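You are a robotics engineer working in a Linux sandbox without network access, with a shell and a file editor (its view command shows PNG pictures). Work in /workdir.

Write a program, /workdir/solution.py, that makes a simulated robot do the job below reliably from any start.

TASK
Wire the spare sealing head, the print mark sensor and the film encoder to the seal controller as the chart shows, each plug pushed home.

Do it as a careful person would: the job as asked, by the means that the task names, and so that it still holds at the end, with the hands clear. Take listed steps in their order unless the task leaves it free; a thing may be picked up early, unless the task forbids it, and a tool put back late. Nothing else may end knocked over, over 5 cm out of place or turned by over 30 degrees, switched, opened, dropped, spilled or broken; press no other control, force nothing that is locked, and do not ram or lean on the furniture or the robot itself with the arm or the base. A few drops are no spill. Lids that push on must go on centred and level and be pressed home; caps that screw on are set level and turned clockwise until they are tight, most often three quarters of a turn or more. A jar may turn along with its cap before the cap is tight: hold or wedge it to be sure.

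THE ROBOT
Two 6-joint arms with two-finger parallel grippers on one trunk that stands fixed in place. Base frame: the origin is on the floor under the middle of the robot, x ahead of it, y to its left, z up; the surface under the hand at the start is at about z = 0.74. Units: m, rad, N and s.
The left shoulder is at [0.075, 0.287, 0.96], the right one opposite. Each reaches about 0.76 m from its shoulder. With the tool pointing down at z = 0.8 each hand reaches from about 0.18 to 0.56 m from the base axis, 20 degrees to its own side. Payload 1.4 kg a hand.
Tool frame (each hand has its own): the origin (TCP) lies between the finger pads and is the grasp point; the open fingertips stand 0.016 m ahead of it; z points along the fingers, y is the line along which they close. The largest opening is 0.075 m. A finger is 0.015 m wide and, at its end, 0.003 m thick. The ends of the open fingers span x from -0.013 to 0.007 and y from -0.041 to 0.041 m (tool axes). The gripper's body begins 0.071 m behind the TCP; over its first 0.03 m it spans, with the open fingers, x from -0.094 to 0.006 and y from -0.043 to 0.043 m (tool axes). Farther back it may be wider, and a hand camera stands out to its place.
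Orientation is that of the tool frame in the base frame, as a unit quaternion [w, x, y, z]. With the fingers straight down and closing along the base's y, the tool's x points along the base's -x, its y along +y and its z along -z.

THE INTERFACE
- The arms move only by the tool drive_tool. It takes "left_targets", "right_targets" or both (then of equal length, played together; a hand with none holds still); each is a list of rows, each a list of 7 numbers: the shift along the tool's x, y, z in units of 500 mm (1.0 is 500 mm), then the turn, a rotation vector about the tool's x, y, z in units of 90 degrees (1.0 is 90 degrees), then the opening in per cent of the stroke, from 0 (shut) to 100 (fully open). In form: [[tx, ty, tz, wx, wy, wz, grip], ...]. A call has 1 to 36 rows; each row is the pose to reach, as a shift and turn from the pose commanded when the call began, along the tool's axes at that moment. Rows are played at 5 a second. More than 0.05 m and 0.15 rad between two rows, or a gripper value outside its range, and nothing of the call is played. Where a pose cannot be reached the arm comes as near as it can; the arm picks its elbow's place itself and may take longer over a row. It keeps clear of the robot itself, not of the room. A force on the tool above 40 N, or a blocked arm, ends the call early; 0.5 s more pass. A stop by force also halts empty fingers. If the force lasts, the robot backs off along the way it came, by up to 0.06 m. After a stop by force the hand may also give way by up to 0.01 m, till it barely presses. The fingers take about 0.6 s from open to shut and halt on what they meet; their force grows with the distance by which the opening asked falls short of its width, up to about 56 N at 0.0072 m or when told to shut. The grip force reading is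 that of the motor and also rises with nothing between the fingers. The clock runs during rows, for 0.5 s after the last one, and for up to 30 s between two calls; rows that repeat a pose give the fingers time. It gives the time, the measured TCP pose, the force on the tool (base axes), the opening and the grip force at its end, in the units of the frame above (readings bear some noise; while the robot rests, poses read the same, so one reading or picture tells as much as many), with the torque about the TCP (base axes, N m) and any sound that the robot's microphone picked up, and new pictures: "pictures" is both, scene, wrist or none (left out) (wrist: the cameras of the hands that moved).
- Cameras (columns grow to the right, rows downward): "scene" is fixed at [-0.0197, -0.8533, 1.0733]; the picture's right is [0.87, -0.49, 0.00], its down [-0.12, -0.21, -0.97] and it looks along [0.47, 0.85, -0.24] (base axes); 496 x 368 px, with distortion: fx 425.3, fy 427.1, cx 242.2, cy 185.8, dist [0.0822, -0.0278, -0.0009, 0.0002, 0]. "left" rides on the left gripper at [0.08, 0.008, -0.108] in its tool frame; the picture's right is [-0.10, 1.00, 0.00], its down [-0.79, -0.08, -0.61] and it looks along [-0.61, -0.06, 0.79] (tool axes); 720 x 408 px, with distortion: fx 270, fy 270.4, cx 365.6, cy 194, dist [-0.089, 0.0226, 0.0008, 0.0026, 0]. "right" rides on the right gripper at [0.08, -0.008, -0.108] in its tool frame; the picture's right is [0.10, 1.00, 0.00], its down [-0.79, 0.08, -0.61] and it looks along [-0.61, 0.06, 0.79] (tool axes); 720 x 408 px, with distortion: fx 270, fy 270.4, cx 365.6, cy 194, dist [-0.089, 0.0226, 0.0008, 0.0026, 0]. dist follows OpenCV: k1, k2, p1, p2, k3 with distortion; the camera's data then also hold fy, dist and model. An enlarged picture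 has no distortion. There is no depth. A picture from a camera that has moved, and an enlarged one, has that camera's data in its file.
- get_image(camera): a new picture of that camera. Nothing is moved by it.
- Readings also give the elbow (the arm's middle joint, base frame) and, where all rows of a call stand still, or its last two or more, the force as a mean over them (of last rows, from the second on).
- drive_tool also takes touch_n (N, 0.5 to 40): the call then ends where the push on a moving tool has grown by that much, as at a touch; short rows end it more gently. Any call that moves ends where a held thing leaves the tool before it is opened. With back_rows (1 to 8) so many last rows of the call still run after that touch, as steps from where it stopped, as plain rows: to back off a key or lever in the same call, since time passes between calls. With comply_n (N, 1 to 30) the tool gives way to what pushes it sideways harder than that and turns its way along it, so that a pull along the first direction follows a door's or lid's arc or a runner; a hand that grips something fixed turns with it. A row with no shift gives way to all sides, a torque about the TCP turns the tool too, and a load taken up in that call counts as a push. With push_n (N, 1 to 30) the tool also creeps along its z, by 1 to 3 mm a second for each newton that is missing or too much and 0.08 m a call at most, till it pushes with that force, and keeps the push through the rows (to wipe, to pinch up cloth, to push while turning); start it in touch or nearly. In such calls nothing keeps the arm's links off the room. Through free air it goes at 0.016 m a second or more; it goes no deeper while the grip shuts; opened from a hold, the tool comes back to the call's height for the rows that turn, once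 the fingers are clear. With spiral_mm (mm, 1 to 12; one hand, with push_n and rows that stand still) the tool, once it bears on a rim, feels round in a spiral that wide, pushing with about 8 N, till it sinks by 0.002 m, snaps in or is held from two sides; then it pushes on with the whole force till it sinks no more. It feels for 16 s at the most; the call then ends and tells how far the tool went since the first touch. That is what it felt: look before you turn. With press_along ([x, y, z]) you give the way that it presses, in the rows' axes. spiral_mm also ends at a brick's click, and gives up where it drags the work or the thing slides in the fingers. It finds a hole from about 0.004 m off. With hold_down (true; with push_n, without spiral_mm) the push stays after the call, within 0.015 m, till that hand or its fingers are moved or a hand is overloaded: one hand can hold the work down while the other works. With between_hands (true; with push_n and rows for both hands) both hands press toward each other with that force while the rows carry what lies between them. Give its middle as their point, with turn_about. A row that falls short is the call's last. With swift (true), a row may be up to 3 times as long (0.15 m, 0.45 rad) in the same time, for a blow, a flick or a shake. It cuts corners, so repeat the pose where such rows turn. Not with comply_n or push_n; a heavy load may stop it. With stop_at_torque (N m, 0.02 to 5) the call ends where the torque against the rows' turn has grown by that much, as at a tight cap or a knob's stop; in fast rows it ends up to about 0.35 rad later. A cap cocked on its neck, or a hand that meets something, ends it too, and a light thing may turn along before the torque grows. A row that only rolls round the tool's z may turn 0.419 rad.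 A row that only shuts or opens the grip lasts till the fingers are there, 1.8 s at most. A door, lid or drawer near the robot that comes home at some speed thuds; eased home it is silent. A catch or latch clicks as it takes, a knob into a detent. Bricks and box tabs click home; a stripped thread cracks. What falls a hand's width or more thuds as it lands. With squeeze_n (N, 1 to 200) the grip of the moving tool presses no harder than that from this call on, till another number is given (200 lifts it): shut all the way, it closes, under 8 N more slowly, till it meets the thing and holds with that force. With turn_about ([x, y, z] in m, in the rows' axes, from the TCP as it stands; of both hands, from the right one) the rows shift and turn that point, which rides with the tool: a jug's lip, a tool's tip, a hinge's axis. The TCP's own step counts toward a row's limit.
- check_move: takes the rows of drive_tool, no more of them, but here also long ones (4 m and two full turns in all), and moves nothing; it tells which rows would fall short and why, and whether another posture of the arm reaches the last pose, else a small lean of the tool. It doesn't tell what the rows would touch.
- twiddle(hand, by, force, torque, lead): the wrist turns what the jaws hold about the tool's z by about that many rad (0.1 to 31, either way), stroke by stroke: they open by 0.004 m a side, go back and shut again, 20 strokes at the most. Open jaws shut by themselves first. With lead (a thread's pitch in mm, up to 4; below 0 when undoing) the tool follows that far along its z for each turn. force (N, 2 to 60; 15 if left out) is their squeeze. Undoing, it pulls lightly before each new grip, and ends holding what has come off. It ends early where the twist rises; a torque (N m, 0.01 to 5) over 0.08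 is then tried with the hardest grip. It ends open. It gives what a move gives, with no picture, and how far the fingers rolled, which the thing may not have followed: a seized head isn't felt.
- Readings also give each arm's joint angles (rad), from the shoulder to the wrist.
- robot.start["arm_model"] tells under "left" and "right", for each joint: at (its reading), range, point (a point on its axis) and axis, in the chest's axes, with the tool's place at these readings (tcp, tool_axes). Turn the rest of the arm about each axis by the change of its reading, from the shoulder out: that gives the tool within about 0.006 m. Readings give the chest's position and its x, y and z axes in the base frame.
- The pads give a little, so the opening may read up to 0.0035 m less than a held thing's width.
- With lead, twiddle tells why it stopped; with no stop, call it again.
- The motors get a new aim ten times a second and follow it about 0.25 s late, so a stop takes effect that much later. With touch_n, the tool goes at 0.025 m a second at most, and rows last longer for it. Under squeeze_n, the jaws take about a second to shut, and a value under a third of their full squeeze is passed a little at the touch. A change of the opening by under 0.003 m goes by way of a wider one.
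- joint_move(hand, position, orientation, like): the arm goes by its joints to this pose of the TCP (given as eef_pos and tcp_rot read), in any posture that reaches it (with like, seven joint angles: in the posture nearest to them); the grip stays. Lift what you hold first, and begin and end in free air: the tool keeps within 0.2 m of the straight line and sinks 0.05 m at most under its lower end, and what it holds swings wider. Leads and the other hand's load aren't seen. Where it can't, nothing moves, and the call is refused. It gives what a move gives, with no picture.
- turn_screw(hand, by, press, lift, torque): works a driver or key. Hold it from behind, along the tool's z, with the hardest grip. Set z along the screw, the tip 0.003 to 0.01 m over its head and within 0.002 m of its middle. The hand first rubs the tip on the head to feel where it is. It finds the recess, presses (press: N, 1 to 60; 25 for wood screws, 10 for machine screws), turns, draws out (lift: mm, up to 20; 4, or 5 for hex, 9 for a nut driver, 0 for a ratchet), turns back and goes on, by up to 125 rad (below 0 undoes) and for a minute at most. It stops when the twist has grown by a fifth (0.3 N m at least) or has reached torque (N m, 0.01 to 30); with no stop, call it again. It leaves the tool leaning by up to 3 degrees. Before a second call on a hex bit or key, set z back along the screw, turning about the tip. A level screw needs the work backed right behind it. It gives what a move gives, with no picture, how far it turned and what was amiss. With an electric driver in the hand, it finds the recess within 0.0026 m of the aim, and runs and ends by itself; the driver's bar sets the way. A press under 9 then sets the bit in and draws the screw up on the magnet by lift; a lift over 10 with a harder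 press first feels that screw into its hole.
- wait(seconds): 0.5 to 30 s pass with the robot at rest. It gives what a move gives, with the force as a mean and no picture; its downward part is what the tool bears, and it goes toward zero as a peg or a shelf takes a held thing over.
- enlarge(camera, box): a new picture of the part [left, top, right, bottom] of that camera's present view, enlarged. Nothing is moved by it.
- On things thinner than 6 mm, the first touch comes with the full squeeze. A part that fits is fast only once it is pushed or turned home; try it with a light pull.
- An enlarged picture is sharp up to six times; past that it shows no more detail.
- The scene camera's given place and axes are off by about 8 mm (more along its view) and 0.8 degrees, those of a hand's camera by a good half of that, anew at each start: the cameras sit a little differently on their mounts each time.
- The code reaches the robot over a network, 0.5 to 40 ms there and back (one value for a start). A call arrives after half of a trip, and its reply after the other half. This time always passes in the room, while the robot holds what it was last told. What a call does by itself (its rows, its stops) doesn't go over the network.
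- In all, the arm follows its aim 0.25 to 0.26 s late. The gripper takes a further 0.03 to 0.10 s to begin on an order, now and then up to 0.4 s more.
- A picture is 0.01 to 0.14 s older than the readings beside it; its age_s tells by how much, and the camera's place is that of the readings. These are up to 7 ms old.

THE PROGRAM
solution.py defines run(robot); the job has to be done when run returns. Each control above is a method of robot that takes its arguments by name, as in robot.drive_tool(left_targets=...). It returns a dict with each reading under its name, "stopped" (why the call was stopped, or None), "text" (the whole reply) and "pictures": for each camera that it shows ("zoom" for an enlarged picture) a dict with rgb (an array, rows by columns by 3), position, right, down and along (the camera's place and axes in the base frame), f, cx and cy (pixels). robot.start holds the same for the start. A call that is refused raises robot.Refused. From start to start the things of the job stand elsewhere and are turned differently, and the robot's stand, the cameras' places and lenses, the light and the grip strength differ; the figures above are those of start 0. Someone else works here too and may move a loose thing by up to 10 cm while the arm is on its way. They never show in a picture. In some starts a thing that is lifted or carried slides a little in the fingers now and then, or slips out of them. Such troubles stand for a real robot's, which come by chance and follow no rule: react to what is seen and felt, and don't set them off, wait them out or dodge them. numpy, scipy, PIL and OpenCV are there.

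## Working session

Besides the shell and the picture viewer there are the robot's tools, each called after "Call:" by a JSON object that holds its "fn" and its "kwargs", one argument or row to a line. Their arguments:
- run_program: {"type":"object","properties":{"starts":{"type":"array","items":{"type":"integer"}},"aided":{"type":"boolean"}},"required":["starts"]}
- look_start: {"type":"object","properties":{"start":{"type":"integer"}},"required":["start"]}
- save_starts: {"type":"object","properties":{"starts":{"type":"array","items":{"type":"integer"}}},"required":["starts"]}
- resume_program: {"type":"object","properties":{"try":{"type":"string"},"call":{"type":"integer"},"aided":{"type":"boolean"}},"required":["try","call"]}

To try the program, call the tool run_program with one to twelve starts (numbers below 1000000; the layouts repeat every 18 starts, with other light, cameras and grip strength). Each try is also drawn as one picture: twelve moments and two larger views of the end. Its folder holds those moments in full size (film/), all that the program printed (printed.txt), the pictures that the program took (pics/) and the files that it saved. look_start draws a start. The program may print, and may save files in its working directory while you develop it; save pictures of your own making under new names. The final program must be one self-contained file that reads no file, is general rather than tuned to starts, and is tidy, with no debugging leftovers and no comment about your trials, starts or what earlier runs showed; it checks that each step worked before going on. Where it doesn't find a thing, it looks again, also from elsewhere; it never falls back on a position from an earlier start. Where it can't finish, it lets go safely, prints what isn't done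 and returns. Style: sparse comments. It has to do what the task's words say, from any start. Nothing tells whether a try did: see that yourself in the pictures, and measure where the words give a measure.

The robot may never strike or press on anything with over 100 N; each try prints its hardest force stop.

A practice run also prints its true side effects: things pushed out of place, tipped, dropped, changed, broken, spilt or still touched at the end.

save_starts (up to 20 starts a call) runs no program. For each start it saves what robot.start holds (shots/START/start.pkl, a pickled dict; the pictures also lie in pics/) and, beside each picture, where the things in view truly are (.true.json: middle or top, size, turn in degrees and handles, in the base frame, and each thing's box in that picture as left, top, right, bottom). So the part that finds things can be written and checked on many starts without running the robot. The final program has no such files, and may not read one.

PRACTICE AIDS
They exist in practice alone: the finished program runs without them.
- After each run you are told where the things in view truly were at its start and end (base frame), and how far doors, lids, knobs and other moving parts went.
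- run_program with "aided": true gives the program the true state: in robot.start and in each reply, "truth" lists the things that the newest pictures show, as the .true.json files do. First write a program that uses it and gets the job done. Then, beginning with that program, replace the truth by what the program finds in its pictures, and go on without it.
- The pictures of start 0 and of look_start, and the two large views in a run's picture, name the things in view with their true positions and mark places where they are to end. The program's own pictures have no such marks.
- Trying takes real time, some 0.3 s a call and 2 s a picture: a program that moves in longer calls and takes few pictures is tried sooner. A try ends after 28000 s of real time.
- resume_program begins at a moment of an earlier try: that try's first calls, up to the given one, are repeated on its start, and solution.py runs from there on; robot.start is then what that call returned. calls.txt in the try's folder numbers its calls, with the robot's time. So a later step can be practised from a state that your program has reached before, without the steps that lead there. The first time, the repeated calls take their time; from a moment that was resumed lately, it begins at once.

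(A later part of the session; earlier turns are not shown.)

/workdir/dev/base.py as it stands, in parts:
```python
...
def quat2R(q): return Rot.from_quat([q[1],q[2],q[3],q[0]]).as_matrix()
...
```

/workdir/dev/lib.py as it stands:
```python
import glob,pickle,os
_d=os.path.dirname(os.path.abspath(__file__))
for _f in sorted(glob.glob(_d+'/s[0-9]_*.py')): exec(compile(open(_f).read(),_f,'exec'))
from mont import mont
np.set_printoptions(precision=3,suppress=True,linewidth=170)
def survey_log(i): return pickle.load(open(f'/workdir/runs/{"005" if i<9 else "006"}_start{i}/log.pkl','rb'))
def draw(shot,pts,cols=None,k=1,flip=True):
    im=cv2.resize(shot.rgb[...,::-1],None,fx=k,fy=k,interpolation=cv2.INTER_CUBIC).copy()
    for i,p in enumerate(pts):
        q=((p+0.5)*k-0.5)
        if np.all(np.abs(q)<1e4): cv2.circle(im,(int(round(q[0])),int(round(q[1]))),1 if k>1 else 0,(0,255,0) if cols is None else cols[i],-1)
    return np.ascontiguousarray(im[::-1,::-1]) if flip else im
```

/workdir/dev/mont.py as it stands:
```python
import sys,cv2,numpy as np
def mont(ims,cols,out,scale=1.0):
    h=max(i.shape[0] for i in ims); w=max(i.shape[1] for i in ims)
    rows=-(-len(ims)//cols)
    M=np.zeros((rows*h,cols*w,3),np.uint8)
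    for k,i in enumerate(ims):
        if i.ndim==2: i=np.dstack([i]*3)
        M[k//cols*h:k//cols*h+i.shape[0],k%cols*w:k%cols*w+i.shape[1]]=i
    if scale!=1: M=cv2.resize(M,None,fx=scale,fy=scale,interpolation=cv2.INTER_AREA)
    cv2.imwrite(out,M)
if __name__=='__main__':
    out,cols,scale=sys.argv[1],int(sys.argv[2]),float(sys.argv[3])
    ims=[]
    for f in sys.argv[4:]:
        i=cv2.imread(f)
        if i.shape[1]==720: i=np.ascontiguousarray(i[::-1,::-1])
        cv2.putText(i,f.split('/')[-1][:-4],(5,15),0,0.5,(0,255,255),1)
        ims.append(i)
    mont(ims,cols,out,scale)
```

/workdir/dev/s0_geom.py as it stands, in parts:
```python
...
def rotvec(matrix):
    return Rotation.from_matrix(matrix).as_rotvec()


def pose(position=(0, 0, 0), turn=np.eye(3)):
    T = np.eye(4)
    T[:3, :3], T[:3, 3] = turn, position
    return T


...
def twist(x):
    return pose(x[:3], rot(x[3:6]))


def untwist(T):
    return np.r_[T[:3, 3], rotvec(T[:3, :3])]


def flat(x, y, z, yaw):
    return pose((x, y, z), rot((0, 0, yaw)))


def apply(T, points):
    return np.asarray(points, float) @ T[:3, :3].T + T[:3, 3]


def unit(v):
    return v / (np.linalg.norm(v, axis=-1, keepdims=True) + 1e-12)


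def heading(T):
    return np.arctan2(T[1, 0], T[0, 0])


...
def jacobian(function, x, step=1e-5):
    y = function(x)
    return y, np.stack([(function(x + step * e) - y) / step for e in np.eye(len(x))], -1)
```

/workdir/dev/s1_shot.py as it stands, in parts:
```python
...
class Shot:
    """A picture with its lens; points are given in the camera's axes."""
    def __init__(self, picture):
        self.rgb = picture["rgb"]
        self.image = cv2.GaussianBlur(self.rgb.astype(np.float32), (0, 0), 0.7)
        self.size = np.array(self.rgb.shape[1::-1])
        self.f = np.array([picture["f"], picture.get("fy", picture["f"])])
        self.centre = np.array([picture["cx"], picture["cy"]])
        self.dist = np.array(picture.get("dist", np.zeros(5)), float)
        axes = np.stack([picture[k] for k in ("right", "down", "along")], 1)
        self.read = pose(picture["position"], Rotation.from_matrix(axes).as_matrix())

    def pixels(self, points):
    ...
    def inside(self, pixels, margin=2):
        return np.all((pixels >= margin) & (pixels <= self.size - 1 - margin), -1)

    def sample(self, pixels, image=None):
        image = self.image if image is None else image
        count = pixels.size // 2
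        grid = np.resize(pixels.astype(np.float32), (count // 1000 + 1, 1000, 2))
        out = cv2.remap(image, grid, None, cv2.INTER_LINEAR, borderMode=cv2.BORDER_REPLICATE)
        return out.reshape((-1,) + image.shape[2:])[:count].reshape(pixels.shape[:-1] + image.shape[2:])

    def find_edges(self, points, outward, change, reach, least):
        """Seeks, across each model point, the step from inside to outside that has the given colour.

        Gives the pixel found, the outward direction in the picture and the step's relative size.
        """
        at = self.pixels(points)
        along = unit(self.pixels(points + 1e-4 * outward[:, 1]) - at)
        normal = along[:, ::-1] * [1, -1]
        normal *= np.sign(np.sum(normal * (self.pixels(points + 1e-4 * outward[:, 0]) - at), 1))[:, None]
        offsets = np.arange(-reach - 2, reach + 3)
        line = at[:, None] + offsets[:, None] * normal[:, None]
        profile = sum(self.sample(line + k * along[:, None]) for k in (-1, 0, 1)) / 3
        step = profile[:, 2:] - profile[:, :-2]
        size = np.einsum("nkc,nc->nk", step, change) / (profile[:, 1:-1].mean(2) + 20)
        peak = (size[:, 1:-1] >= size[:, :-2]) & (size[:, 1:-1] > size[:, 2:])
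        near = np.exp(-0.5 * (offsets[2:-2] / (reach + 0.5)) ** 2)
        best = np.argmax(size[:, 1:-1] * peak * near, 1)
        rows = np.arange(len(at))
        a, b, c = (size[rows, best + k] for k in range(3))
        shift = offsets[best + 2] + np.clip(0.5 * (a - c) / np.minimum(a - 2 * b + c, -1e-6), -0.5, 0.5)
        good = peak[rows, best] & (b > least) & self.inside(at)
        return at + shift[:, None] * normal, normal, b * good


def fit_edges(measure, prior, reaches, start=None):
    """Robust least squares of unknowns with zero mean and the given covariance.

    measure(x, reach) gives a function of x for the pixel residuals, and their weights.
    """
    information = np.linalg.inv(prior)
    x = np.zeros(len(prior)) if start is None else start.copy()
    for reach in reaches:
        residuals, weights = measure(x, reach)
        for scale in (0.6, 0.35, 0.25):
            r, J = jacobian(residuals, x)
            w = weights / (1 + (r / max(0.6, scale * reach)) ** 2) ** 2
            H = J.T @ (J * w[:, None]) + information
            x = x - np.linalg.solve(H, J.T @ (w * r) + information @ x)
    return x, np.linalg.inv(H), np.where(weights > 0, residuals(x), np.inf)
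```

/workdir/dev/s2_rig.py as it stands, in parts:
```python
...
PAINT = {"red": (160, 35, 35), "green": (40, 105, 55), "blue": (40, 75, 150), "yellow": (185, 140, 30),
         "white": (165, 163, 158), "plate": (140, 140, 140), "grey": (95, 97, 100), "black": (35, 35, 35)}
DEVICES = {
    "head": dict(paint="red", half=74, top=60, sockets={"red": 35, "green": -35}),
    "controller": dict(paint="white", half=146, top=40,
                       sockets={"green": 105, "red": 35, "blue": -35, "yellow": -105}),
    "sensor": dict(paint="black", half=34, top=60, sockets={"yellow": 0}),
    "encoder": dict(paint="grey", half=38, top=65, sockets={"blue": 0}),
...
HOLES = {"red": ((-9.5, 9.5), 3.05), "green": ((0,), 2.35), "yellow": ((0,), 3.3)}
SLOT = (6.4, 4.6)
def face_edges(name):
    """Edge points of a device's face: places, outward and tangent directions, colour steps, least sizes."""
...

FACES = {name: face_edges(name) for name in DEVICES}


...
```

View /workdir/my/m.png

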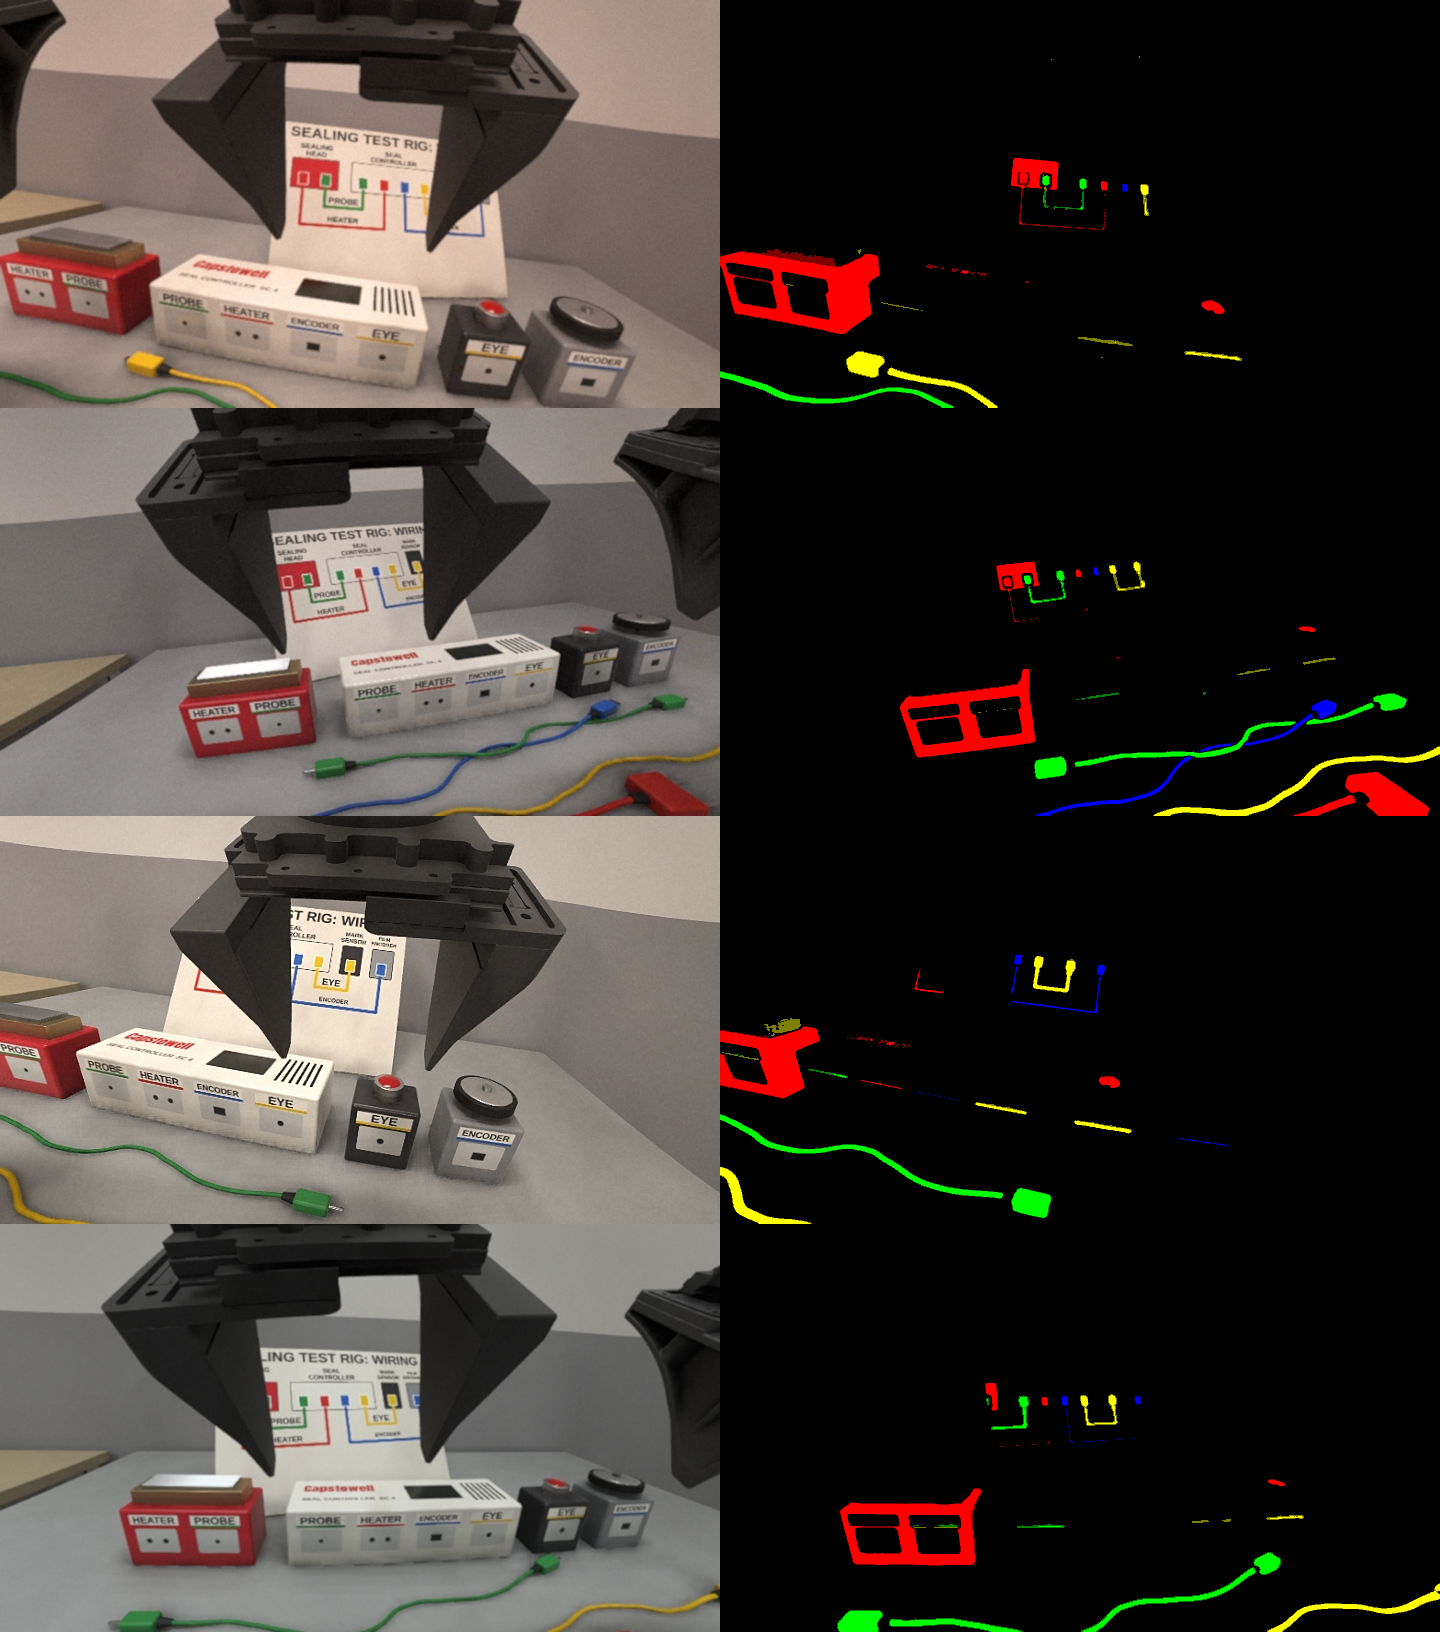

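```bash
cd /workdir/dev; python3 - <<'EOF'
s=open('s2_rig.py').read()
s=s.replace('''FACES = {name: face_edges(name) for name in DEVICES}
''','''def relief(image):
    """Local contrast of a face drawn at 2 mm a pixel, with the colours stressed."""
    image = np.log(image + 12)
    image = image + 2 * (image - image.mean(2, keepdims=True))
    return cv2.GaussianBlur(image, (0, 0), 1.0) - cv2.GaussianBlur(image, (0, 0), 5)


def face_drawing(name):
    device = DEVICES[name]
    y, z = np.meshgrid(np.arange(device["half"], -device["half"], -0.5) - 0.25, np.arange(36, -36, -0.5) - 0.25)
    image = np.zeros(y.shape + (3,), np.float32) + np.float32(PAINT[device["paint"]])
    for colour, middle in device["sockets"].items():
        d = np.abs(y - middle)
        image[(d < 24) & (np.abs(z) < 16)] = PAINT["plate"]
        image[(d < 28) & (z > 18) & (z < 33.5)] = PAINT["white"]
        image[(d < 28) & (z > 18) & (z < 21)] = PAINT[colour]
        image[(d < (13 if colour == "yellow" else 23)) & (z > 23) & (z < 31)] = PAINT["grey"]
        if colour == "blue":
            image[(d < SLOT[0]) & (np.abs(z) < SLOT[1])] = PAINT["black"]
        else:
            image[np.hypot(d - HOLES[colour][0][-1], z) < HOLES[colour][1]] = PAINT["black"]
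    return relief(cv2.resize(image, None, fx=0.25, fy=0.25, interpolation=cv2.INTER_AREA))


FACES = {name: face_edges(name) for name in DEVICES}
DRAWINGS = {name: face_drawing(name) for name in DEVICES}


def match_face(shot, name, guess, wide, high):
    """Slides a device's face within its plane; gives the best likeness and the face's pose in the camera."""
    drawing = DRAWINGS[name]
    rows, columns = drawing.shape[0] + 2 * high, drawing.shape[1] + 2 * wide
    y, z = np.meshgrid(columns - 1 - 2 * np.arange(columns), rows - 1 - 2 * np.arange(rows))
    view = relief(shot.sample(shot.pixels(apply(guess, np.stack([0 * y, y, z], -1) * MM))))
    view += np.random.default_rng(0).normal(0, 0.02, view.shape).astype(np.float32)
    _, likeness, _, (i, j) = cv2.minMaxLoc(cv2.matchTemplate(view, drawing, cv2.TM_CCOEFF_NORMED))
    return likeness, guess @ pose((0, 2 * (wide - i) * MM, 2 * (high - j) * MM))
''')
open('s2_rig.py','w').write(s)
EOF
cat > t2.py <<'EOF'
from lib import *
import time
ROW={'head':0.245,'controller':0,'sensor':-0.205,'encoder':-0.295}
def fit_dev(s,T,devs,prior,reaches):
    # T: rig in camera ; devs name->pose in rig
    names=list(devs)
    def pts(x):
        A=T@twist(x[:6]); return [A@devs[n]@(flat(x[6+3*i],x[7+3*i],0,x[8+3*i])) for i,n in enumerate(names)]
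    def measure(x,reach):
        Ts=pts(x)
        P=np.vstack([apply(t,FACES[n][0]) for t,n in zip(Ts,names)]); D=np.vstack([FACES[n][1]@t[:3,:3].T for t,n in zip(Ts,names)])
        found,normal,size=s.find_edges(P,D,np.vstack([FACES[n][2] for n in names]),reach,np.hstack([FACES[n][3] for n in names]))
        measure.found=found
        return (lambda x:np.sum((s.pixels(np.vstack([apply(t,FACES[n][0]) for t,n in zip(pts(x),names)]))-found)*normal,1)),np.minimum(size/0.25,1)
    x,C,r=fit_edges(measure,np.diag(np.array(prior)**2),reaches)
    return x,pts(x),r,measure.found
if __name__=='__main__':
  out=[];res={}
  for i in range(18):
    L=survey_log(i)
    for h in HANDS:
        s=Shot(L[4][2]['pictures'][h]); t0=time.time()
        best=max((match_face(s,'controller',inv(s.read)@flat(x,0,0.776,yaw*DEG),90,35) for x in 0.25+0.19*1.05**np.arange(14) for yaw in range(-18,19,3)),key=lambda m:m[0])
        x,Ts,r,f=fit_dev(s,best[1],{'controller':np.eye(4)},[.02]*3+[.1]*3+[1e-4]*3,(4,3,2))
        T=Ts[0]; devs={'controller':np.eye(4)}; sc=[]
        for n in ('head','sensor','encoder'):
            m=max((match_face(s,n,T@flat(dx,ROW[n],0,0),20,3) for dx in (-0.02,-0.01,0,0.01,0.02)),key=lambda m:m[0])
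            sc.append(m[0])
            if m[0]>0.5: d=inv(T)@m[1]; devs[n]=flat(d[0,3],d[1,3],0,0)
        x,Ts,r,f=fit_dev(s,T,devs,[.02]*3+[.1]*3+[1e-5]*3+[.01,.01,.05]*(len(devs)-1),(4,3,2,2))
        W=s.read@Ts[0]; res[i,h]=Ts[0]
        print(i,h[0],'%.1fs %.2f'%(time.time()-t0,best[0]),np.round(sc,2),'in %.2f'%np.mean(abs(r)<0.7),W[:3,3],np.round(rotvec(W[:3,:3])/DEG,1),' | '.join('%s %.1f %.1f %.1f'%(n[0],*((inv(Ts[0])@t)[:2,3]*1e3),heading(inv(Ts[0])@t)/DEG) for n,t in list(zip(devs,Ts))[1:]))
        if i in (0,10): out.append(draw(s,f[np.isfinite(r)],[(0,255,0) if abs(q)<0.7 else (0,0,255) for q in r[np.isfinite(r)]],2)[380:])
  mont(out,1,'../my/m.png'); pickle.dump(res,open('rig0.pkl','wb'))
EOF
python3 t2.py
```

```text
0 l 8.9s 0.53 [0.87 0.69 0.18] in 0.74 [ 0.458 -0.058  0.77 ] [ 2.7  1.3 -4.1] h -0.7 259.2 0.1 | s -0.8 -210.7 -1.1
0 r 8.3s 0.62 [0.84 0.85 0.85] in 0.78 [ 0.461 -0.057  0.77 ] [ 2.6  3.6 -0.9] h -0.7 258.8 0.3 | s -0.2 -211.2 -2.6 | e -0.3 -313.6 -0.5
1 l 7.9s 0.60 [0.86 0.77 0.23] in 0.85 [ 0.479 -0.08   0.798] [-3.5 -1.4  0.5] h 0.2 259.2 0.1 | s -0.5 -211.5 -1.0
1 r 8.3s 0.62 [0.8  0.84 0.8 ] in 0.79 [ 0.485 -0.051  0.788] [ 2.9 -1.  -3.9] h -0.3 258.9 0.4 | s -0.2 -211.1 -2.9 | e -0.5 -313.4 -0.5
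2 l 9.1s 0.67 [0.88 0.82 0.74] in 0.79 [0.478 0.011 0.801] [-6.1 -1.2  1.1] h -0.4 259.4 0.3 | s -0.2 -211.7 -1.0 | e -0.4 -314.8 -0.7
2 r 9.3s 0.63 [0.46 0.91 0.88] in 0.91 [0.467 0.041 0.779] [-0.5 -0.4  1.4] s 0.0 -210.5 -0.5 | e -0.4 -311.7 0.5
3 l 8.9s 0.63 [0.88 0.84 0.54] in 0.75 [0.466 0.02  0.779] [-2.6  0.8 -1.7] h -0.3 259.4 0.2 | s 0.1 -212.3 -1.1 | e -0.1 -315.0 -0.0
3 r 8.5s 0.62 [0.34 0.89 0.86] in 0.88 [0.479 0.041 0.792] [ 1.  -1.2  0.6] s -0.6 -210.3 -0.8 | e -0.4 -311.4 0.7
4 l 7.5s 0.57 [0.87 0.8  0.78] in 0.81 [0.476 0.034 0.776] [-1.4  1.2 -0.5] h -0.3 259.1 0.2 | s -0.4 -211.4 -1.3 | e -0.3 -314.7 -0.6
4 r 7.0s 0.50 [0.63 0.84 0.8 ] in 0.73 [0.471 0.03  0.758] [-1.2  3.9 -0.1] h -1.0 260.3 1.4 | s -0.3 -209.8 -1.6 | e -0.3 -310.7 0.5
5 l 7.7s 0.64 [0.87 0.82 0.79] in 0.85 [ 0.53  -0.01   0.785] [-2.4  1.1  2.5] h 0.2 259.0 0.0 | s -1.2 -210.3 -1.5 | e -1.2 -313.5 -0.8
5 r 6.7s 0.67 [0.85 0.87 0.86] in 0.90 [0.524 0.003 0.796] [ 1.3 -1.9  1.5] h -0.5 259.4 0.3 | s -0.1 -210.9 -1.5 | e -0.2 -313.0 -0.1
6 l 7.3s 0.66 [0.88 0.29 0.18] in 0.89 [ 0.459 -0.128  0.783] [-0.8 -1.2 -3.3] h -0.1 259.3 0.0
6 r 8.1s 0.68 [0.85 0.86 0.84] in 0.86 [ 0.483 -0.091  0.81 ] [ 2.9 -5.9 -0.7] h -0.5 259.1 0.2 | s -0.1 -211.8 -1.6 | e -0.3 -314.5 -0.5
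7 l 8.5s 0.61 [0.86 0.81 0.8 ] in 0.81 [ 0.526 -0.009  0.78 ] [-1.4  1.5  2.1] h -0.4 259.1 0.2 | s -1.0 -211.0 -1.8 | e -0.7 -314.7 -0.9
7 r 8.0s 0.60 [0.84 0.86 0.86] in 0.86 [0.541 0.001 0.803] [ 5.3 -2.  -4.9] h -1.0 258.9 0.5 | s 0.1 -210.4 -1.4 | e 0.4 -312.0 0.2
8 l 9.3s 0.60 [0.87 0.47 0.21] in 0.86 [ 0.474 -0.121  0.803] [-1.6 -3.5  0.7] h -0.1 259.1 0.1
8 r 8.4s 0.69 [0.85 0.86 0.8 ] in 0.84 [ 0.474 -0.099  0.779] [ 1.7  0.5 -0.1] h -0.3 259.3 0.2 | s 0.0 -211.7 -1.7 | e -0.4 -314.2 -0.4
9 l 8.0s 0.58 [0.88 0.78 0.23] in 0.81 [ 0.467 -0.057  0.768] [ 2.6  0.6 -2.2] h -0.5 259.4 0.1 | s -0.4 -211.3 -1.0
9 r 9.3s 0.65 [0.84 0.86 0.85] in 0.84 [ 0.485 -0.05   0.789] [ 3.5 -2.1 -2.4] h -0.2 259.6 0.3 | s -0.2 -211.2 -1.9 | e -0.5 -313.6 -0.4
10 l 9.1s 0.61 [0.9  0.86 0.87] in 0.85 [0.472 0.061 0.748] [ 2.8  6.9 -0. ] h -0.1 259.3 0.1 | s 0.0 -211.9 -1.1 | e -0.4 -314.7 -0.5
10 r 8.1s 0.70 [0.31 0.91 0.91] in 0.95 [0.486 0.052 0.801] [ 3.4 -3.  -2.3] s 0.2 -210.8 -0.1 | e -0.0 -312.2 0.5
11 l 7.0s 0.62 [0.88 0.81 0.49] in 0.80 [ 0.473 -0.013  0.781] [-1.9 -0.3  1.4] h -0.8 259.2 0.3 | s -0.3 -211.3 -1.5
11 r 7.5s 0.60 [0.79 0.87 0.87] in 0.76 [ 0.455 -0.018  0.761] [-3.1  3.4  3.1] h -0.5 259.4 0.3 | s 0.3 -210.7 -1.7 | e -0.2 -312.0 -0.0
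12 l 7.7s 0.59 [0.87 0.81 0.81] in 0.81 [ 0.527 -0.048  0.77 ] [2.6 0.8 0.7] h -0.1 258.8 0.1 | s -1.1 -210.4 -2.0 | e -0.9 -314.0 -0.9
12 r 8.8s 0.69 [0.86 0.87 0.85] in 0.86 [ 0.524 -0.054  0.775] [1.7 0.9 0. ] h -0.8 259.0 0.3 | s -0.3 -210.8 -2.1 | e -0.2 -313.2 -0.4
13 l 7.5s 0.53 [0.86 0.82 0.79] in 0.80 [0.512 0.062 0.763] [ 4.7  2.7 -0.2] h 0.2 259.0 0.2 | s -1.1 -210.8 -2.0 | e -1.3 -314.0 -1.0
13 r 7.3s 0.65 [0.79 0.86 0.86] in 0.86 [0.523 0.055 0.8  ] [ 2.8 -2.2 -0.6] h -0.9 259.1 0.5 | s 0.0 -210.3 -0.8 | e 0.2 -311.9 0.4
14 l 7.5s 0.59 [0.86 0.77 0.75] in 0.83 [ 0.527 -0.075  0.799] [-3.5 -1.4  1.8] h 0.0 259.3 0.0 | s -0.5 -211.2 -1.4 | e -0.4 -314.7 -0.7
14 r 9.0s 0.66 [0.85 0.87 0.85] in 0.91 [ 0.517 -0.052  0.774] [-1.9  0.1  3.7] h -0.3 259.9 0.3 | s 0.1 -211.3 -1.5 | e -0.2 -313.5 -0.3
15 l 8.0s 0.66 [0.86 0.83 0.8 ] in 0.83 [ 0.529 -0.071  0.784] [-0.2 -0.4  0.3] h -0.1 259.1 0.0 | s -0.8 -210.8 -1.6 | e -0.6 -314.5 -0.6
15 r 7.3s 0.73 [0.85 0.87 0.87] in 0.87 [ 0.52  -0.051  0.785] [ 2.8 -0.1 -1.9] h -0.8 259.1 0.4 | s -0.1 -211.0 -2.2 | e 0.0 -313.5 -0.4
16 l 7.1s 0.63 [0.86 0.81 0.76] in 0.88 [0.486 0.023 0.78 ] [-2.6 -1.  -0.5] h -0.2 259.5 0.1 | s -0.0 -211.7 -0.9 | e -0.4 -314.3 -0.4
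16 r 7.4s 0.53 [0.54 0.89 0.84] in 0.76 [0.472 0.039 0.777] [-3.6 -1.7  3.6] h -1.3 260.4 1.5 | s 0.0 -210.9 -1.2 | e -0.5 -312.3 0.2
17 l 7.7s 0.64 [0.89 0.84 0.83] in 0.89 [0.523 0.039 0.771] [-0.6  1.9  0.7] h -0.2 259.5 0.2 | s -0.1 -211.8 -1.2 | e -0.3 -314.7 -0.6
17 r 6.7s 0.63 [0.84 0.9  0.89] in 0.92 [0.518 0.042 0.767] [ 0.6  4.2 -0.1] h -0.4 260.2 0.4 | s 0.0 -211.2 -0.6 | e -0.4 -312.9 0.3
```

```bash
cd /workdir/dev; ls; cat > t3.py <<'EOF'
from lib import *
from scipy.optimize import least_squares
res=pickle.load(open('rig0.pkl','rb'))
SY={('head','red'):294.2,('head','green'):224.2,('controller','green'):105,('controller','red'):35,('controller','blue'):-35,('controller','yellow'):-105,('sensor','yellow'):-211,('encoder','blue'):-313.5}
keys=list(SY)
par=dict(pw=24,ph=16,sw=28,s0=18,s1=21,lt=33.5,pp=9.5,rr=3.05,rg=2.35,ry=3.3,bw=6.4,bh=4.6,hz=0,bz=0,x0=0,x1=0,x2=0)
for k in keys: par['y%d'%keys.index(k)]=SY[k]
for k in keys: par['w%d'%keys.index(k)]=0
def model(p):
    rows=[]
    def add(y,z,ny,nz,inner,outer):
        ch=np.subtract(PAINT[outer],PAINT[inner]); sz=np.linalg.norm(ch)
        if sz>20: rows.append((X*MM,y*MM,z*MM,0,ny,nz,0,-nz,ny,*(ch/sz),min(0.1,sz/1500)))
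    def ob(y,half,low,high,inner,below,beside,above,n,m,inset=0):
        for t in np.linspace(inset+1-half,half-inset-1,n):
            if below: add(y+t,low,0,-1,inner,below)
            if above: add(y+t,high,0,1,inner,above)
        for t in np.linspace(low+inset+1,high-inset-1,m):
            for s in (-1,1): add(y+s*half,t,s,0,inner,beside)
    for i,(d,c) in enumerate(keys):
        y=p['y%d'%i]; body=DEVICES[d]['paint']; X={'head':p['x0'],'controller':0,'sensor':p['x1'],'encoder':p['x2']}[d]; w=p['w%d'%i]
        ob(y,p['pw']+w,-p['ph'],p['ph'],'plate',body,body,None,14,10,2.5)
        ob(y,p['sw']+w,p['s0'],p['s1'],c,body,body,'white',16,2)
        ob(y,p['sw']+w,p['s1'],p['lt'],'white',None,body,body,16,5)
        if c=='blue': ob(y,p['bw'],p['bz']-p['bh'],p['bz']+p['bh'],'black','plate','plate','plate',5,4); continue
        for ce in ((-p['pp'],p['pp']) if c=='red' else (0,)):
            r=p['r'+c[0]]
            for a in np.arange(12)*30*DEG: add(y+ce+r*np.cos(a),p['hz']+r*np.sin(a),np.cos(a),np.sin(a),'black','plate')
    rows=np.array(rows); return rows[:,:3],rows[:,3:9].reshape(-1,2,3),rows[:,9:12],rows[:,12]
views=[]
for i in range(18):
    L=survey_log(i)
    for j,h in enumerate(HANDS): views.append([[Shot(L[5+j][2]['pictures']['zoom']),Shot(L[4][2]['pictures'][h])],res[i,h]])
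names=[k for k in par if k not in ('w0',)]
for it in range(4):
    M=model(par); dP=[]
    for n in names: q=dict(par); q[n]+=0.01; dP.append((model(q)[0]-M[0])/0.01)
    H=np.eye(len(names))*1e-2; g=np.zeros(len(names)); rms=[]
    for v in views:
        T=v[1]; Js=[];rs=[];ws=[]
        for s,k in zip(v[0],(1,0.15)):
            f,n,sz=s.find_edges(apply(T,M[0]),M[1]@T[:3,:3].T,M[2],3,M[3])
            r,J=jacobian(lambda x:np.sum((s.pixels(apply(T@twist(x),M[0]))-f)*n,1),np.zeros(6))
            Jp=np.stack([(np.sum((s.pixels(apply(T,M[0]+0.01*d))-f)*n,1)-r)/0.01 for d in dP],1)
            w=k*np.minimum(sz/0.25,1)/(1+(r/(1.5 if it<2 else 0.7))**2)**2
            Js.append(np.c_[J,Jp]); rs.append(r); ws.append(w)
            if k==1: rms.append(np.median(abs(r[w>0])))
        J=np.vstack(Js); r=np.hstack(rs); w=np.hstack(ws); A=J.T@(J*w[:,None]); b=J.T@(w*r)
        Ai=np.linalg.inv(A[:6,:6]); H+=A[6:,6:]-A[6:,:6]@Ai@A[:6,6:]; g+=b[6:]-A[6:,:6]@Ai@b[:6]; v[2:]=[(Ai,A[:6,6:],b[:6])]
    for n in ('y2','y5'): H[names.index(n),names.index(n)]+=1e8
    H[names.index('hz'),names.index('hz')]+=0
    d=-np.linalg.solve(H,g)
    for n,e in zip(names,d): par[n]+=e
    for v in views: Ai,B,b=v[2]; v[1]=v[1]@twist(-Ai@(b+B@d))
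    print(np.median(rms),{k:round(float(x),2) for k,x in par.items()})
pickle.dump({k:v[1] for k,v in zip([(i,h) for i in range(18) for h in HANDS],views)},open('rig1.pkl','wb'))
EOF
python3 t3.py | tail -2
```

```text
base.py
e1.py
e2.py
e3.py
lib.py
mont.py
rect.py
rig0.pkl
s0_geom.py
s1_shot.py
s2_rig.py
t1.py
t2.py
0.11468266199793434 {'pw': 24.34, 'ph': 16.06, 'sw': 28.3, 's0': 18.21, 's1': 20.72, 'lt': 34.1, 'pp': 9.48, 'rr': 2.52, 'rg': 1.85, 'ry': 2.83, 'bw': 6.28, 'bh': 4.21, 'hz': -0.2, 'bz': -0.22, 'x0': -0.16, 'x1': -0.23, 'x2': -0.22, 'y0': 294.81, 'y1': 224.89, 'y2': 105.0, 'y3': 35.0, 'y4': -34.97, 'y5': -105.0, 'y6': -211.81, 'y7': -314.62, 'w0': 0.0, 'w1': -0.02, 'w2': -0.32, 'w3': -0.32, 'w4': -0.29, 'w5': -0.34, 'w6': 0.02, 'w7': -0.16}
0.10925467935771471 {'pw': 24.34, 'ph': 16.07, 'sw': 28.3, 's0': 18.22, 's1': 20.73, 'lt': 34.11, 'pp': 9.48, 'rr': 2.52, 'rg': 1.85, 'ry': 2.84, 'bw': 6.28, 'bh': 4.21, 'hz': -0.19, 'bz': -0.22, 'x0': -0.16, 'x1': -0.23, 'x2': -0.22, 'y0': 294.82, 'y1': 224.9, 'y2': 105.0, 'y3': 35.0, 'y4': -34.97, 'y5': -105.0, 'y6': -211.82, 'y7': -314.64, 'w0': 0.0, 'w1': -0.02, 'w2': -0.31, 'w3': -0.31, 'w4': -0.29, 'w5': -0.34, 'w6': 0.02, 'w7': -0.16}
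```

```bash
cd /workdir/dev; python3 - <<'EOF'
s=open('s1_shot.py').read()
old=s[s.index('        profile = sum('):s.index('def fit_edges')]
new='''        profile = sum(self.sample(line + k * along[:, None], self.light) for k in (-1, 0, 1)) / 3
        step = np.einsum("nkc,nc->nk", profile[:, 2:] - profile[:, :-2], change)
        peak = (step[:, 1:-1] >= step[:, :-2]) & (step[:, 1:-1] > step[:, 2:])
        size = 0.5 * step[:, 1:-1] / (profile[:, 2:-2].mean(2) + 0.01)
        best = np.argmax(size * peak * np.exp(-0.5 * (offsets[2:-2] / (reach + 0.5)) ** 2), 1)
        rows = np.arange(len(at))
        a, b, c = (step[rows, best + k] for k in range(3))
        shift = offsets[best + 2] + np.clip(0.5 * (a - c) / np.minimum(a - 2 * b + c, -1e-9), -0.5, 0.5)
        good = peak[rows, best] & (size[rows, best] > least) & self.inside(at)
        return at + shift[:, None] * normal, normal, size[rows, best] * good


'''
s=s.replace(old,new)
s=s.replace('''        self.size =''','''        self.light = cv2.GaussianBlur((self.rgb.astype(np.float32) / 255) ** 2.2, (0, 0), 0.7)
        self.size =''')
open('s1_shot.py','w').write(s)
EOF
python3 t3.py | tail -1
```

```text
0.085478056908317 {'pw': 24.01, 'ph': 15.92, 'sw': 28.08, 's0': 18.04, 's1': 21.05, 'lt': 33.69, 'pp': 9.48, 'rr': 3.12, 'rg': 2.43, 'ry': 3.45, 'bw': 6.81, 'bh': 4.84, 'hz': -0.17, 'bz': -0.15, 'x0': 0.03, 'x1': 0.07, 'x2': -0.03, 'y0': 295.26, 'y1': 225.12, 'y2': 105.0, 'y3': 34.96, 'y4': -35.0, 'y5': -105.0, 'y6': -211.89, 'y7': -314.63, 'w0': 0.0, 'w1': 0.04, 'w2': 0.11, 'w3': 0.1, 'w4': 0.12, 'w5': 0.05, 'w6': -0.06, 'w7': 0.01}
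```

```bash
cd /workdir/dev; cat > s2_rig.py <<'EOF'


# ---------------------------------------------------------------- the devices

# The rig's frame lies on the controller's face at socket height: x into it, y to the left, z up. Sizes in mm.
SOCKET_Z = 36.0
PAINT = {"red": (160, 35, 35), "green": (40, 105, 55), "blue": (40, 75, 150), "yellow": (185, 140, 30),
         "white": (165, 163, 158), "plate": (140, 140, 140), "grey": (95, 97, 100), "black": (35, 35, 35)}
DEVICES = {
    "head": dict(paint="red", y=260, half=74, top=60, sockets={"red": 295, "green": 225}),
    "controller": dict(paint="white", y=0, half=146, top=40,
                       sockets={"green": 105, "red": 35, "blue": -35, "yellow": -105}),
    "sensor": dict(paint="black", y=-212, half=34, top=60, sockets={"yellow": -212}),
    "encoder": dict(paint="grey", y=-314.7, half=38, top=65, sockets={"blue": -314.7}),
}
HOLES = {"red": ((-9.5, 9.5), 3.1), "green": ((0,), 2.4), "yellow": ((0,), 3.45)}
SLOT = (6.8, 4.85)


def face_edges():
    """Edge points of the faces: places, outward and tangent directions, colour steps, least sizes."""
    rows = []

    def add(y, z, ny, nz, inner, outer):
        change = np.square(PAINT[outer]) - np.square(PAINT[inner])
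        size = np.linalg.norm(change)
        if size > 1000:
            rows.append((0, y * MM, z * MM, 0, ny, nz, 0, -nz, ny, *(change / size), min(0.08, size / 400000)))

    def oblong(y, half, low, high, inner, below, beside, above, inset=0.0):
        for t in np.linspace(inset + 1 - half, half - inset - 1, int(half * 0.6) + 1):
            if below:
                add(y + t, low, 0, -1, inner, below)
            if above:
                add(y + t, high, 0, 1, inner, above)
        for t in np.linspace(low + inset + 1, high - inset - 1, int((high - low) * 0.4) + 1):
            for side in (-1, 1):
                add(y + side * half, t, side, 0, inner, beside)

    for device in DEVICES.values():
        body = device["paint"]
        for colour, y in device["sockets"].items():
            oblong(y, 24, -15.8, 16.1, "plate", body, body, None, 2.5)
            oblong(y, 28, 18.2, 21.2, colour, body, body, "white")
            oblong(y, 28, 21.2, 33.85, "white", None, body, body)
            if colour == "blue":
                oblong(y, SLOT[0], -SLOT[1], SLOT[1], "black", "plate", "plate", "plate")
                continue
            centres, radius = HOLES[colour]
            for centre in centres:
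                for a in np.arange(12) * 30 * DEG:
                    add(y + centre + radius * np.cos(a), radius * np.sin(a), np.cos(a), np.sin(a), "black", "plate")
    rows = np.array(rows)
    return rows[:, :3], rows[:, 3:9].reshape(-1, 2, 3), rows[:, 9:12], rows[:, 12]


def relief(image):
    """Local contrast of a face drawn at 2 mm a pixel, with the colours stressed."""
    image = np.log(image + 12)
    image = image + 2 * (image - image.mean(2, keepdims=True))
    return cv2.GaussianBlur(image, (0, 0), 1.0) - cv2.GaussianBlur(image, (0, 0), 5)


def face_drawing(device):
    y, z = np.meshgrid(np.arange(device["half"], -device["half"], -0.5) - 0.25, np.arange(36, -36, -0.5) - 0.25)
    image = np.zeros(y.shape + (3,), np.float32) + np.float32(PAINT[device["paint"]])
    for colour, middle in device["sockets"].items():
        d = np.abs(y + device["y"] - middle)
        image[(d < 24) & (np.abs(z) < 16)] = PAINT["plate"]
        image[(d < 28) & (z > 18) & (z < 34)] = PAINT["white"]
        image[(d < 28) & (z > 18) & (z < 21)] = PAINT[colour]
        image[(d < (13 if colour == "yellow" else 23)) & (z > 23) & (z < 31)] = PAINT["grey"]
        if colour == "blue":
            image[(d < SLOT[0]) & (np.abs(z) < SLOT[1])] = PAINT["black"]
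        else:
            image[np.hypot(d - HOLES[colour][0][-1], z) < HOLES[colour][1]] = PAINT["black"]
    return relief(cv2.resize(image, None, fx=0.25, fy=0.25, interpolation=cv2.INTER_AREA))


FACE_POINTS, FACE_WAYS, FACE_STEPS, FACE_LEAST = face_edges()
DRAWINGS = {name: face_drawing(device) for name, device in DEVICES.items()}


def match_face(shot, name, guess, wide, high):
    """Slides a device's face within its plane; gives the best likeness and the rig's pose in the camera."""
    drawing = DRAWINGS[name]
    rows, columns = drawing.shape[0] + 2 * high, drawing.shape[1] + 2 * wide
    y, z = np.meshgrid(DEVICES[name]["y"] + columns - 1 - 2 * np.arange(columns), rows - 1 - 2 * np.arange(rows))
    view = relief(shot.sample(shot.pixels(apply(guess, np.stack([0 * y, y, z], -1) * MM))))
    view += np.random.default_rng(0).normal(0, 0.02, view.shape).astype(np.float32)
    _, likeness, _, (i, j) = cv2.minMaxLoc(cv2.matchTemplate(view, drawing, cv2.TM_CCOEFF_NORMED))
    return likeness, guess @ pose((0, 2 * (wide - i) * MM, 2 * (high - j) * MM))
EOF
cat > s3_kin.py <<'EOF'


# ---------------------------------------------------------------- arm kinematics

JOINTS = [0, 1, 3, 4, 5, 6]


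class Chain:
    def __init__(self, model, chest):
        self.at = np.array(model["at"])[JOINTS]
        self.limits = np.array(model["range"])[JOINTS]
        self.points = apply(chest, np.array(model["point"])[JOINTS])
        self.axes = unit(np.array(model["axis"])[JOINTS] @ chest[:3, :3].T)
        self.tool = chest @ pose(model["tcp"], Rotation.from_matrix(np.array(model["tool_axes"]).T).as_matrix())

    def forward(self, q):
        """The tool's pose, and each joint's point and axis."""
        T, points, axes = np.eye(4), np.zeros((6, 3)), np.zeros((6, 3))
        for i in range(6):
            points[i], axes[i] = apply(T, self.points[i]), T[:3, :3] @ self.axes[i]
            R = rot(self.axes[i] * (q[i] - self.at[i]))
            T = T @ pose(self.points[i] - R @ self.points[i], R)
        return T @ self.tool, points, axes

    def solve(self, target, q):
        """Joint angles for a tool pose and their least distance from a limit (below 0: out of reach)."""
        q = np.array(q, float)
        for _ in range(40):
            T, points, axes = self.forward(q)
            miss = np.r_[target[:3, 3] - T[:3, 3], 0.3 * rotvec(target[:3, :3] @ T[:3, :3].T)]
            if np.linalg.norm(miss) < 2e-4:
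                room = np.minimum(q - self.limits[:, 0], self.limits[:, 1] - q)
                return q, min(room.min(), (2.95 - q[2]) / 2)
            J = np.r_[np.cross(axes, T[:3, 3] - points).T, 0.3 * axes.T]
            step = np.linalg.solve(J.T @ J + 1e-5 * np.eye(6), J.T @ miss)
            q += step * min(1, 0.4 / np.abs(step).max())
            q[2] = np.clip(q[2], 0.1, 3.05)
        return q, -1 - np.linalg.norm(miss)

    def loads(self, q):
        """Rough torques of the arm's weight about its joints (N m)."""
        T, points, axes = self.forward(q)
        masses = ((1, 1.2, (points[1] + points[2]) / 2), (2, 1.0, (points[2] + points[3]) / 2),
                  (3, 0.4, points[4]), (5, 0.9, apply(T, (-0.04, 0, -0.12))))
        return np.array([sum(axes[i] @ np.cross(centre - points[i], (0, 0, -9.8 * mass))
                             for link, mass, centre in masses if link >= i) for i in range(6)])
EOF
cat > t4.py <<'EOF'
from lib import *
from base import quat2R
from scipy.optimize import least_squares
def fit_rig(shots,T,reaches,prior=[.02]*3+[.1]*3):
    def measure(x,reach):
        A=T@twist(x); F=[s.find_edges(apply(A,FACE_POINTS),FACE_WAYS@A[:3,:3].T,FACE_STEPS,reach,FACE_LEAST) for s in shots]
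        return (lambda x:np.hstack([np.sum((s.pixels(apply(T@twist(x),FACE_POINTS))-f[0])*f[1],1) for s,f in zip(shots,F)])),np.hstack([np.minimum(f[2]/0.2,1) for f in F])
    x,C,r=fit_edges(measure,np.diag(np.array(prior)**2),reaches)
    return T@twist(x),C,r
if __name__=='__main__':
  L=pickle.load(open('../runs/004_start0/log.pkl','rb'))
  st=L[0][2]; data={h:[] for h in HANDS}
  rig=flat(0.46,-0.057,0.776,-2.5*DEG)
  for k,(n,a,o) in enumerate(L):
    if n=='drive_tool' and a.get('pictures')=='wrist':
        h=list(o['pictures'])[0]; s=Shot(o['pictures'][h]); z=Shot(L[k+1][2]['pictures']['zoom'])
        y=(inv(rig)@s.read)[1,3]; name='head' if y>0.17 else 'controller' if y>-0.17 else 'sensor'
        m=max((match_face(s,name,inv(s.read)@rig@flat(dx,0,0,yaw*DEG),20,15) for dx in (-0.02,-0.01,0,0.01,0.02) for yaw in (-4,-2,0,2,4)),key=lambda m:m[0])
        T,C,r=fit_rig([s],m[1],(5,3,2)); T,C,r=fit_rig([s,z],T,(3,2,2))
        W=s.read@T
        print(h,'%.2f'%m[0],(abs(r)<0.5).sum(),np.isfinite(r).sum(),W[:3,3],np.round(rotvec(W[:3,:3])/DEG,1))
        if (abs(r)<0.5).sum()>250: data[h].append((np.array(o[h+'_joint angles'])[JOINTS],s.read,T,pose(o[h+'_eef_pos'],quat2R(o[h+'_tcp_rot']))))
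  pickle.dump((st['arm_model'],data),open('cal0.pkl','wb'))
  for h in HANDS:
    ch=Chain(st['arm_model'][h],pose((0,0,0.96)))
    print([np.round(untwist(inv(ch.forward(d[0])[0])@d[3])*1e3,1) for d in data[h][:3]]); print(inv(data[h][0][3])@data[h][0][1])
EOF
python3 t4.py
```

```text
left 0.76 451 506 [ 0.452 -0.06   0.766] [ 2.2  1.2 -4.3]
left 0.81 442 495 [ 0.449 -0.066  0.774] [ 1.   1.8 -4.9]
left 0.71 724 896 [ 0.448 -0.064  0.775] [ 0.7  1.1 -4.7]
left 0.70 493 580 [ 0.456 -0.062  0.769] [ 2.2  1.4 -4.5]
left 0.31 575 681 [ 0.454 -0.066  0.775] [ 1.  2. -5.]
left 0.73 778 971 [ 0.454 -0.065  0.776] [ 0.7  1.2 -4.7]
left 0.47 178 372 [ 0.476 -0.074  0.769] [ 1.1  8.4 -7.4]
left 0.59 473 579 [ 0.464 -0.066  0.779] [ 1.   1.9 -5. ]
left 0.77 273 471 [ 0.45  -0.067  0.786] [-0.4 -0.9 -6.7]
left 0.41 221 458 [ 0.476 -0.068  0.775] [ 1.3  6.8 -6.7]
left 0.56 604 714 [ 0.469 -0.066  0.781] [ 0.9  1.9 -4.9]
left 0.27 432 794 [ 0.474 -0.069  0.776] [ 0.3  5.1 -5.8]
right 0.44 243 465 [ 0.477 -0.066  0.766] [ 0.7  8.1 -6.5]
right 0.48 589 729 [ 0.468 -0.067  0.773] [ 2.2  4.3 -2.2]
right 0.30 745 920 [ 0.464 -0.065  0.771] [ 1.9  4.2 -2.3]
right 0.35 267 464 [ 0.472 -0.064  0.773] [ 1.4  3.2 -5.3]
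right 0.42 304 557 [ 0.469 -0.067  0.777] [ 0.5  2.7 -5.4]
right 0.40 319 617 [ 0.465 -0.063  0.774] [ 0.8  3.  -4.4]
right 0.40 171 322 [ 0.457 -0.074  0.786] [ 0.9 -7.9 -6.3]
right 0.64 211 514 [ 0.484 -0.063  0.777] [ 1.8  3.3 -4.1]
right 0.50 305 486 [ 0.468 -0.062  0.78 ] [ 2.   1.6 -3.2]
right 0.82 552 626 [ 0.474 -0.059  0.786] [ 3.5  2.4 -1.1]
right 0.85 121 351 [ 0.48  -0.066  0.783] [-0.4 -0.7 -4.8]
right 0.47 207 360 [ 0.467 -0.064  0.789] [ 1.5 -1.9 -4.4]
left 0.36 354 446 [ 0.465 -0.07   0.782] [-0.3  1.5 -5. ]
left 0.37 394 474 [ 0.466 -0.068  0.775] [ 2.1  1.5 -4.6]
left 0.26 105 201 [ 0.466 -0.098  0.782] [-0.4  4.1 -6.5]
left 0.51 359 466 [ 0.467 -0.062  0.782] [-0.8  2.4 -5.2]
left 0.57 164 343 [ 0.475 -0.067  0.772] [ 1.  10.4 -6.8]
left 0.55 212 343 [ 0.459 -0.066  0.787] [-1.5  0.7 -6.7]
left 0.62 250 288 [ 0.448 -0.064  0.783] [-0.4  1.4 -4.8]
left 0.71 274 286 [ 0.448 -0.063  0.765] [ 2.1  1.3 -4.5]
left 0.63 476 677 [ 0.452 -0.066  0.78 ] [ 0.   0.2 -4.7]
left 0.46 103 171 [ 0.458 -0.073  0.782] [-0.8  3.4 -2.8]
left 0.59 87 205 [ 0.437 -0.069  0.771] [ 0.8  7.7 -7.2]
left 0.40 148 278 [ 0.438 -0.076  0.784] [-1.  -1.2 -7.2]
[array([ 0.4,  0.2,  0. , -0.5,  1.5,  1.5]), array([ 0.4,  0.5, -0.2, -0.9,  0.3, -0.5]), array([-0.2,  0.2, -0.2, -0.4, -2.2,  1.5])]
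[[-0.096 -0.787 -0.609  0.079]
 [ 0.995 -0.075 -0.059  0.008]
 [ 0.001 -0.612  0.791 -0.107]
 [ 0.     0.     0.     1.   ]]
[array([ 0.3,  0.4, -0.1, -1.8,  1.1, -0.8]), array([ 0.1, -0.1,  0.4,  1.2,  0. ,  1. ]), array([ 0.3,  0.2,  0.1, -1.6,  2.3,  0. ])]
[[ 0.099 -0.787 -0.609  0.08 ]
 [ 0.995  0.079  0.06  -0.008]
 [ 0.001 -0.612  0.791 -0.107]
 [ 0.     0.     0.     1.   ]]
```

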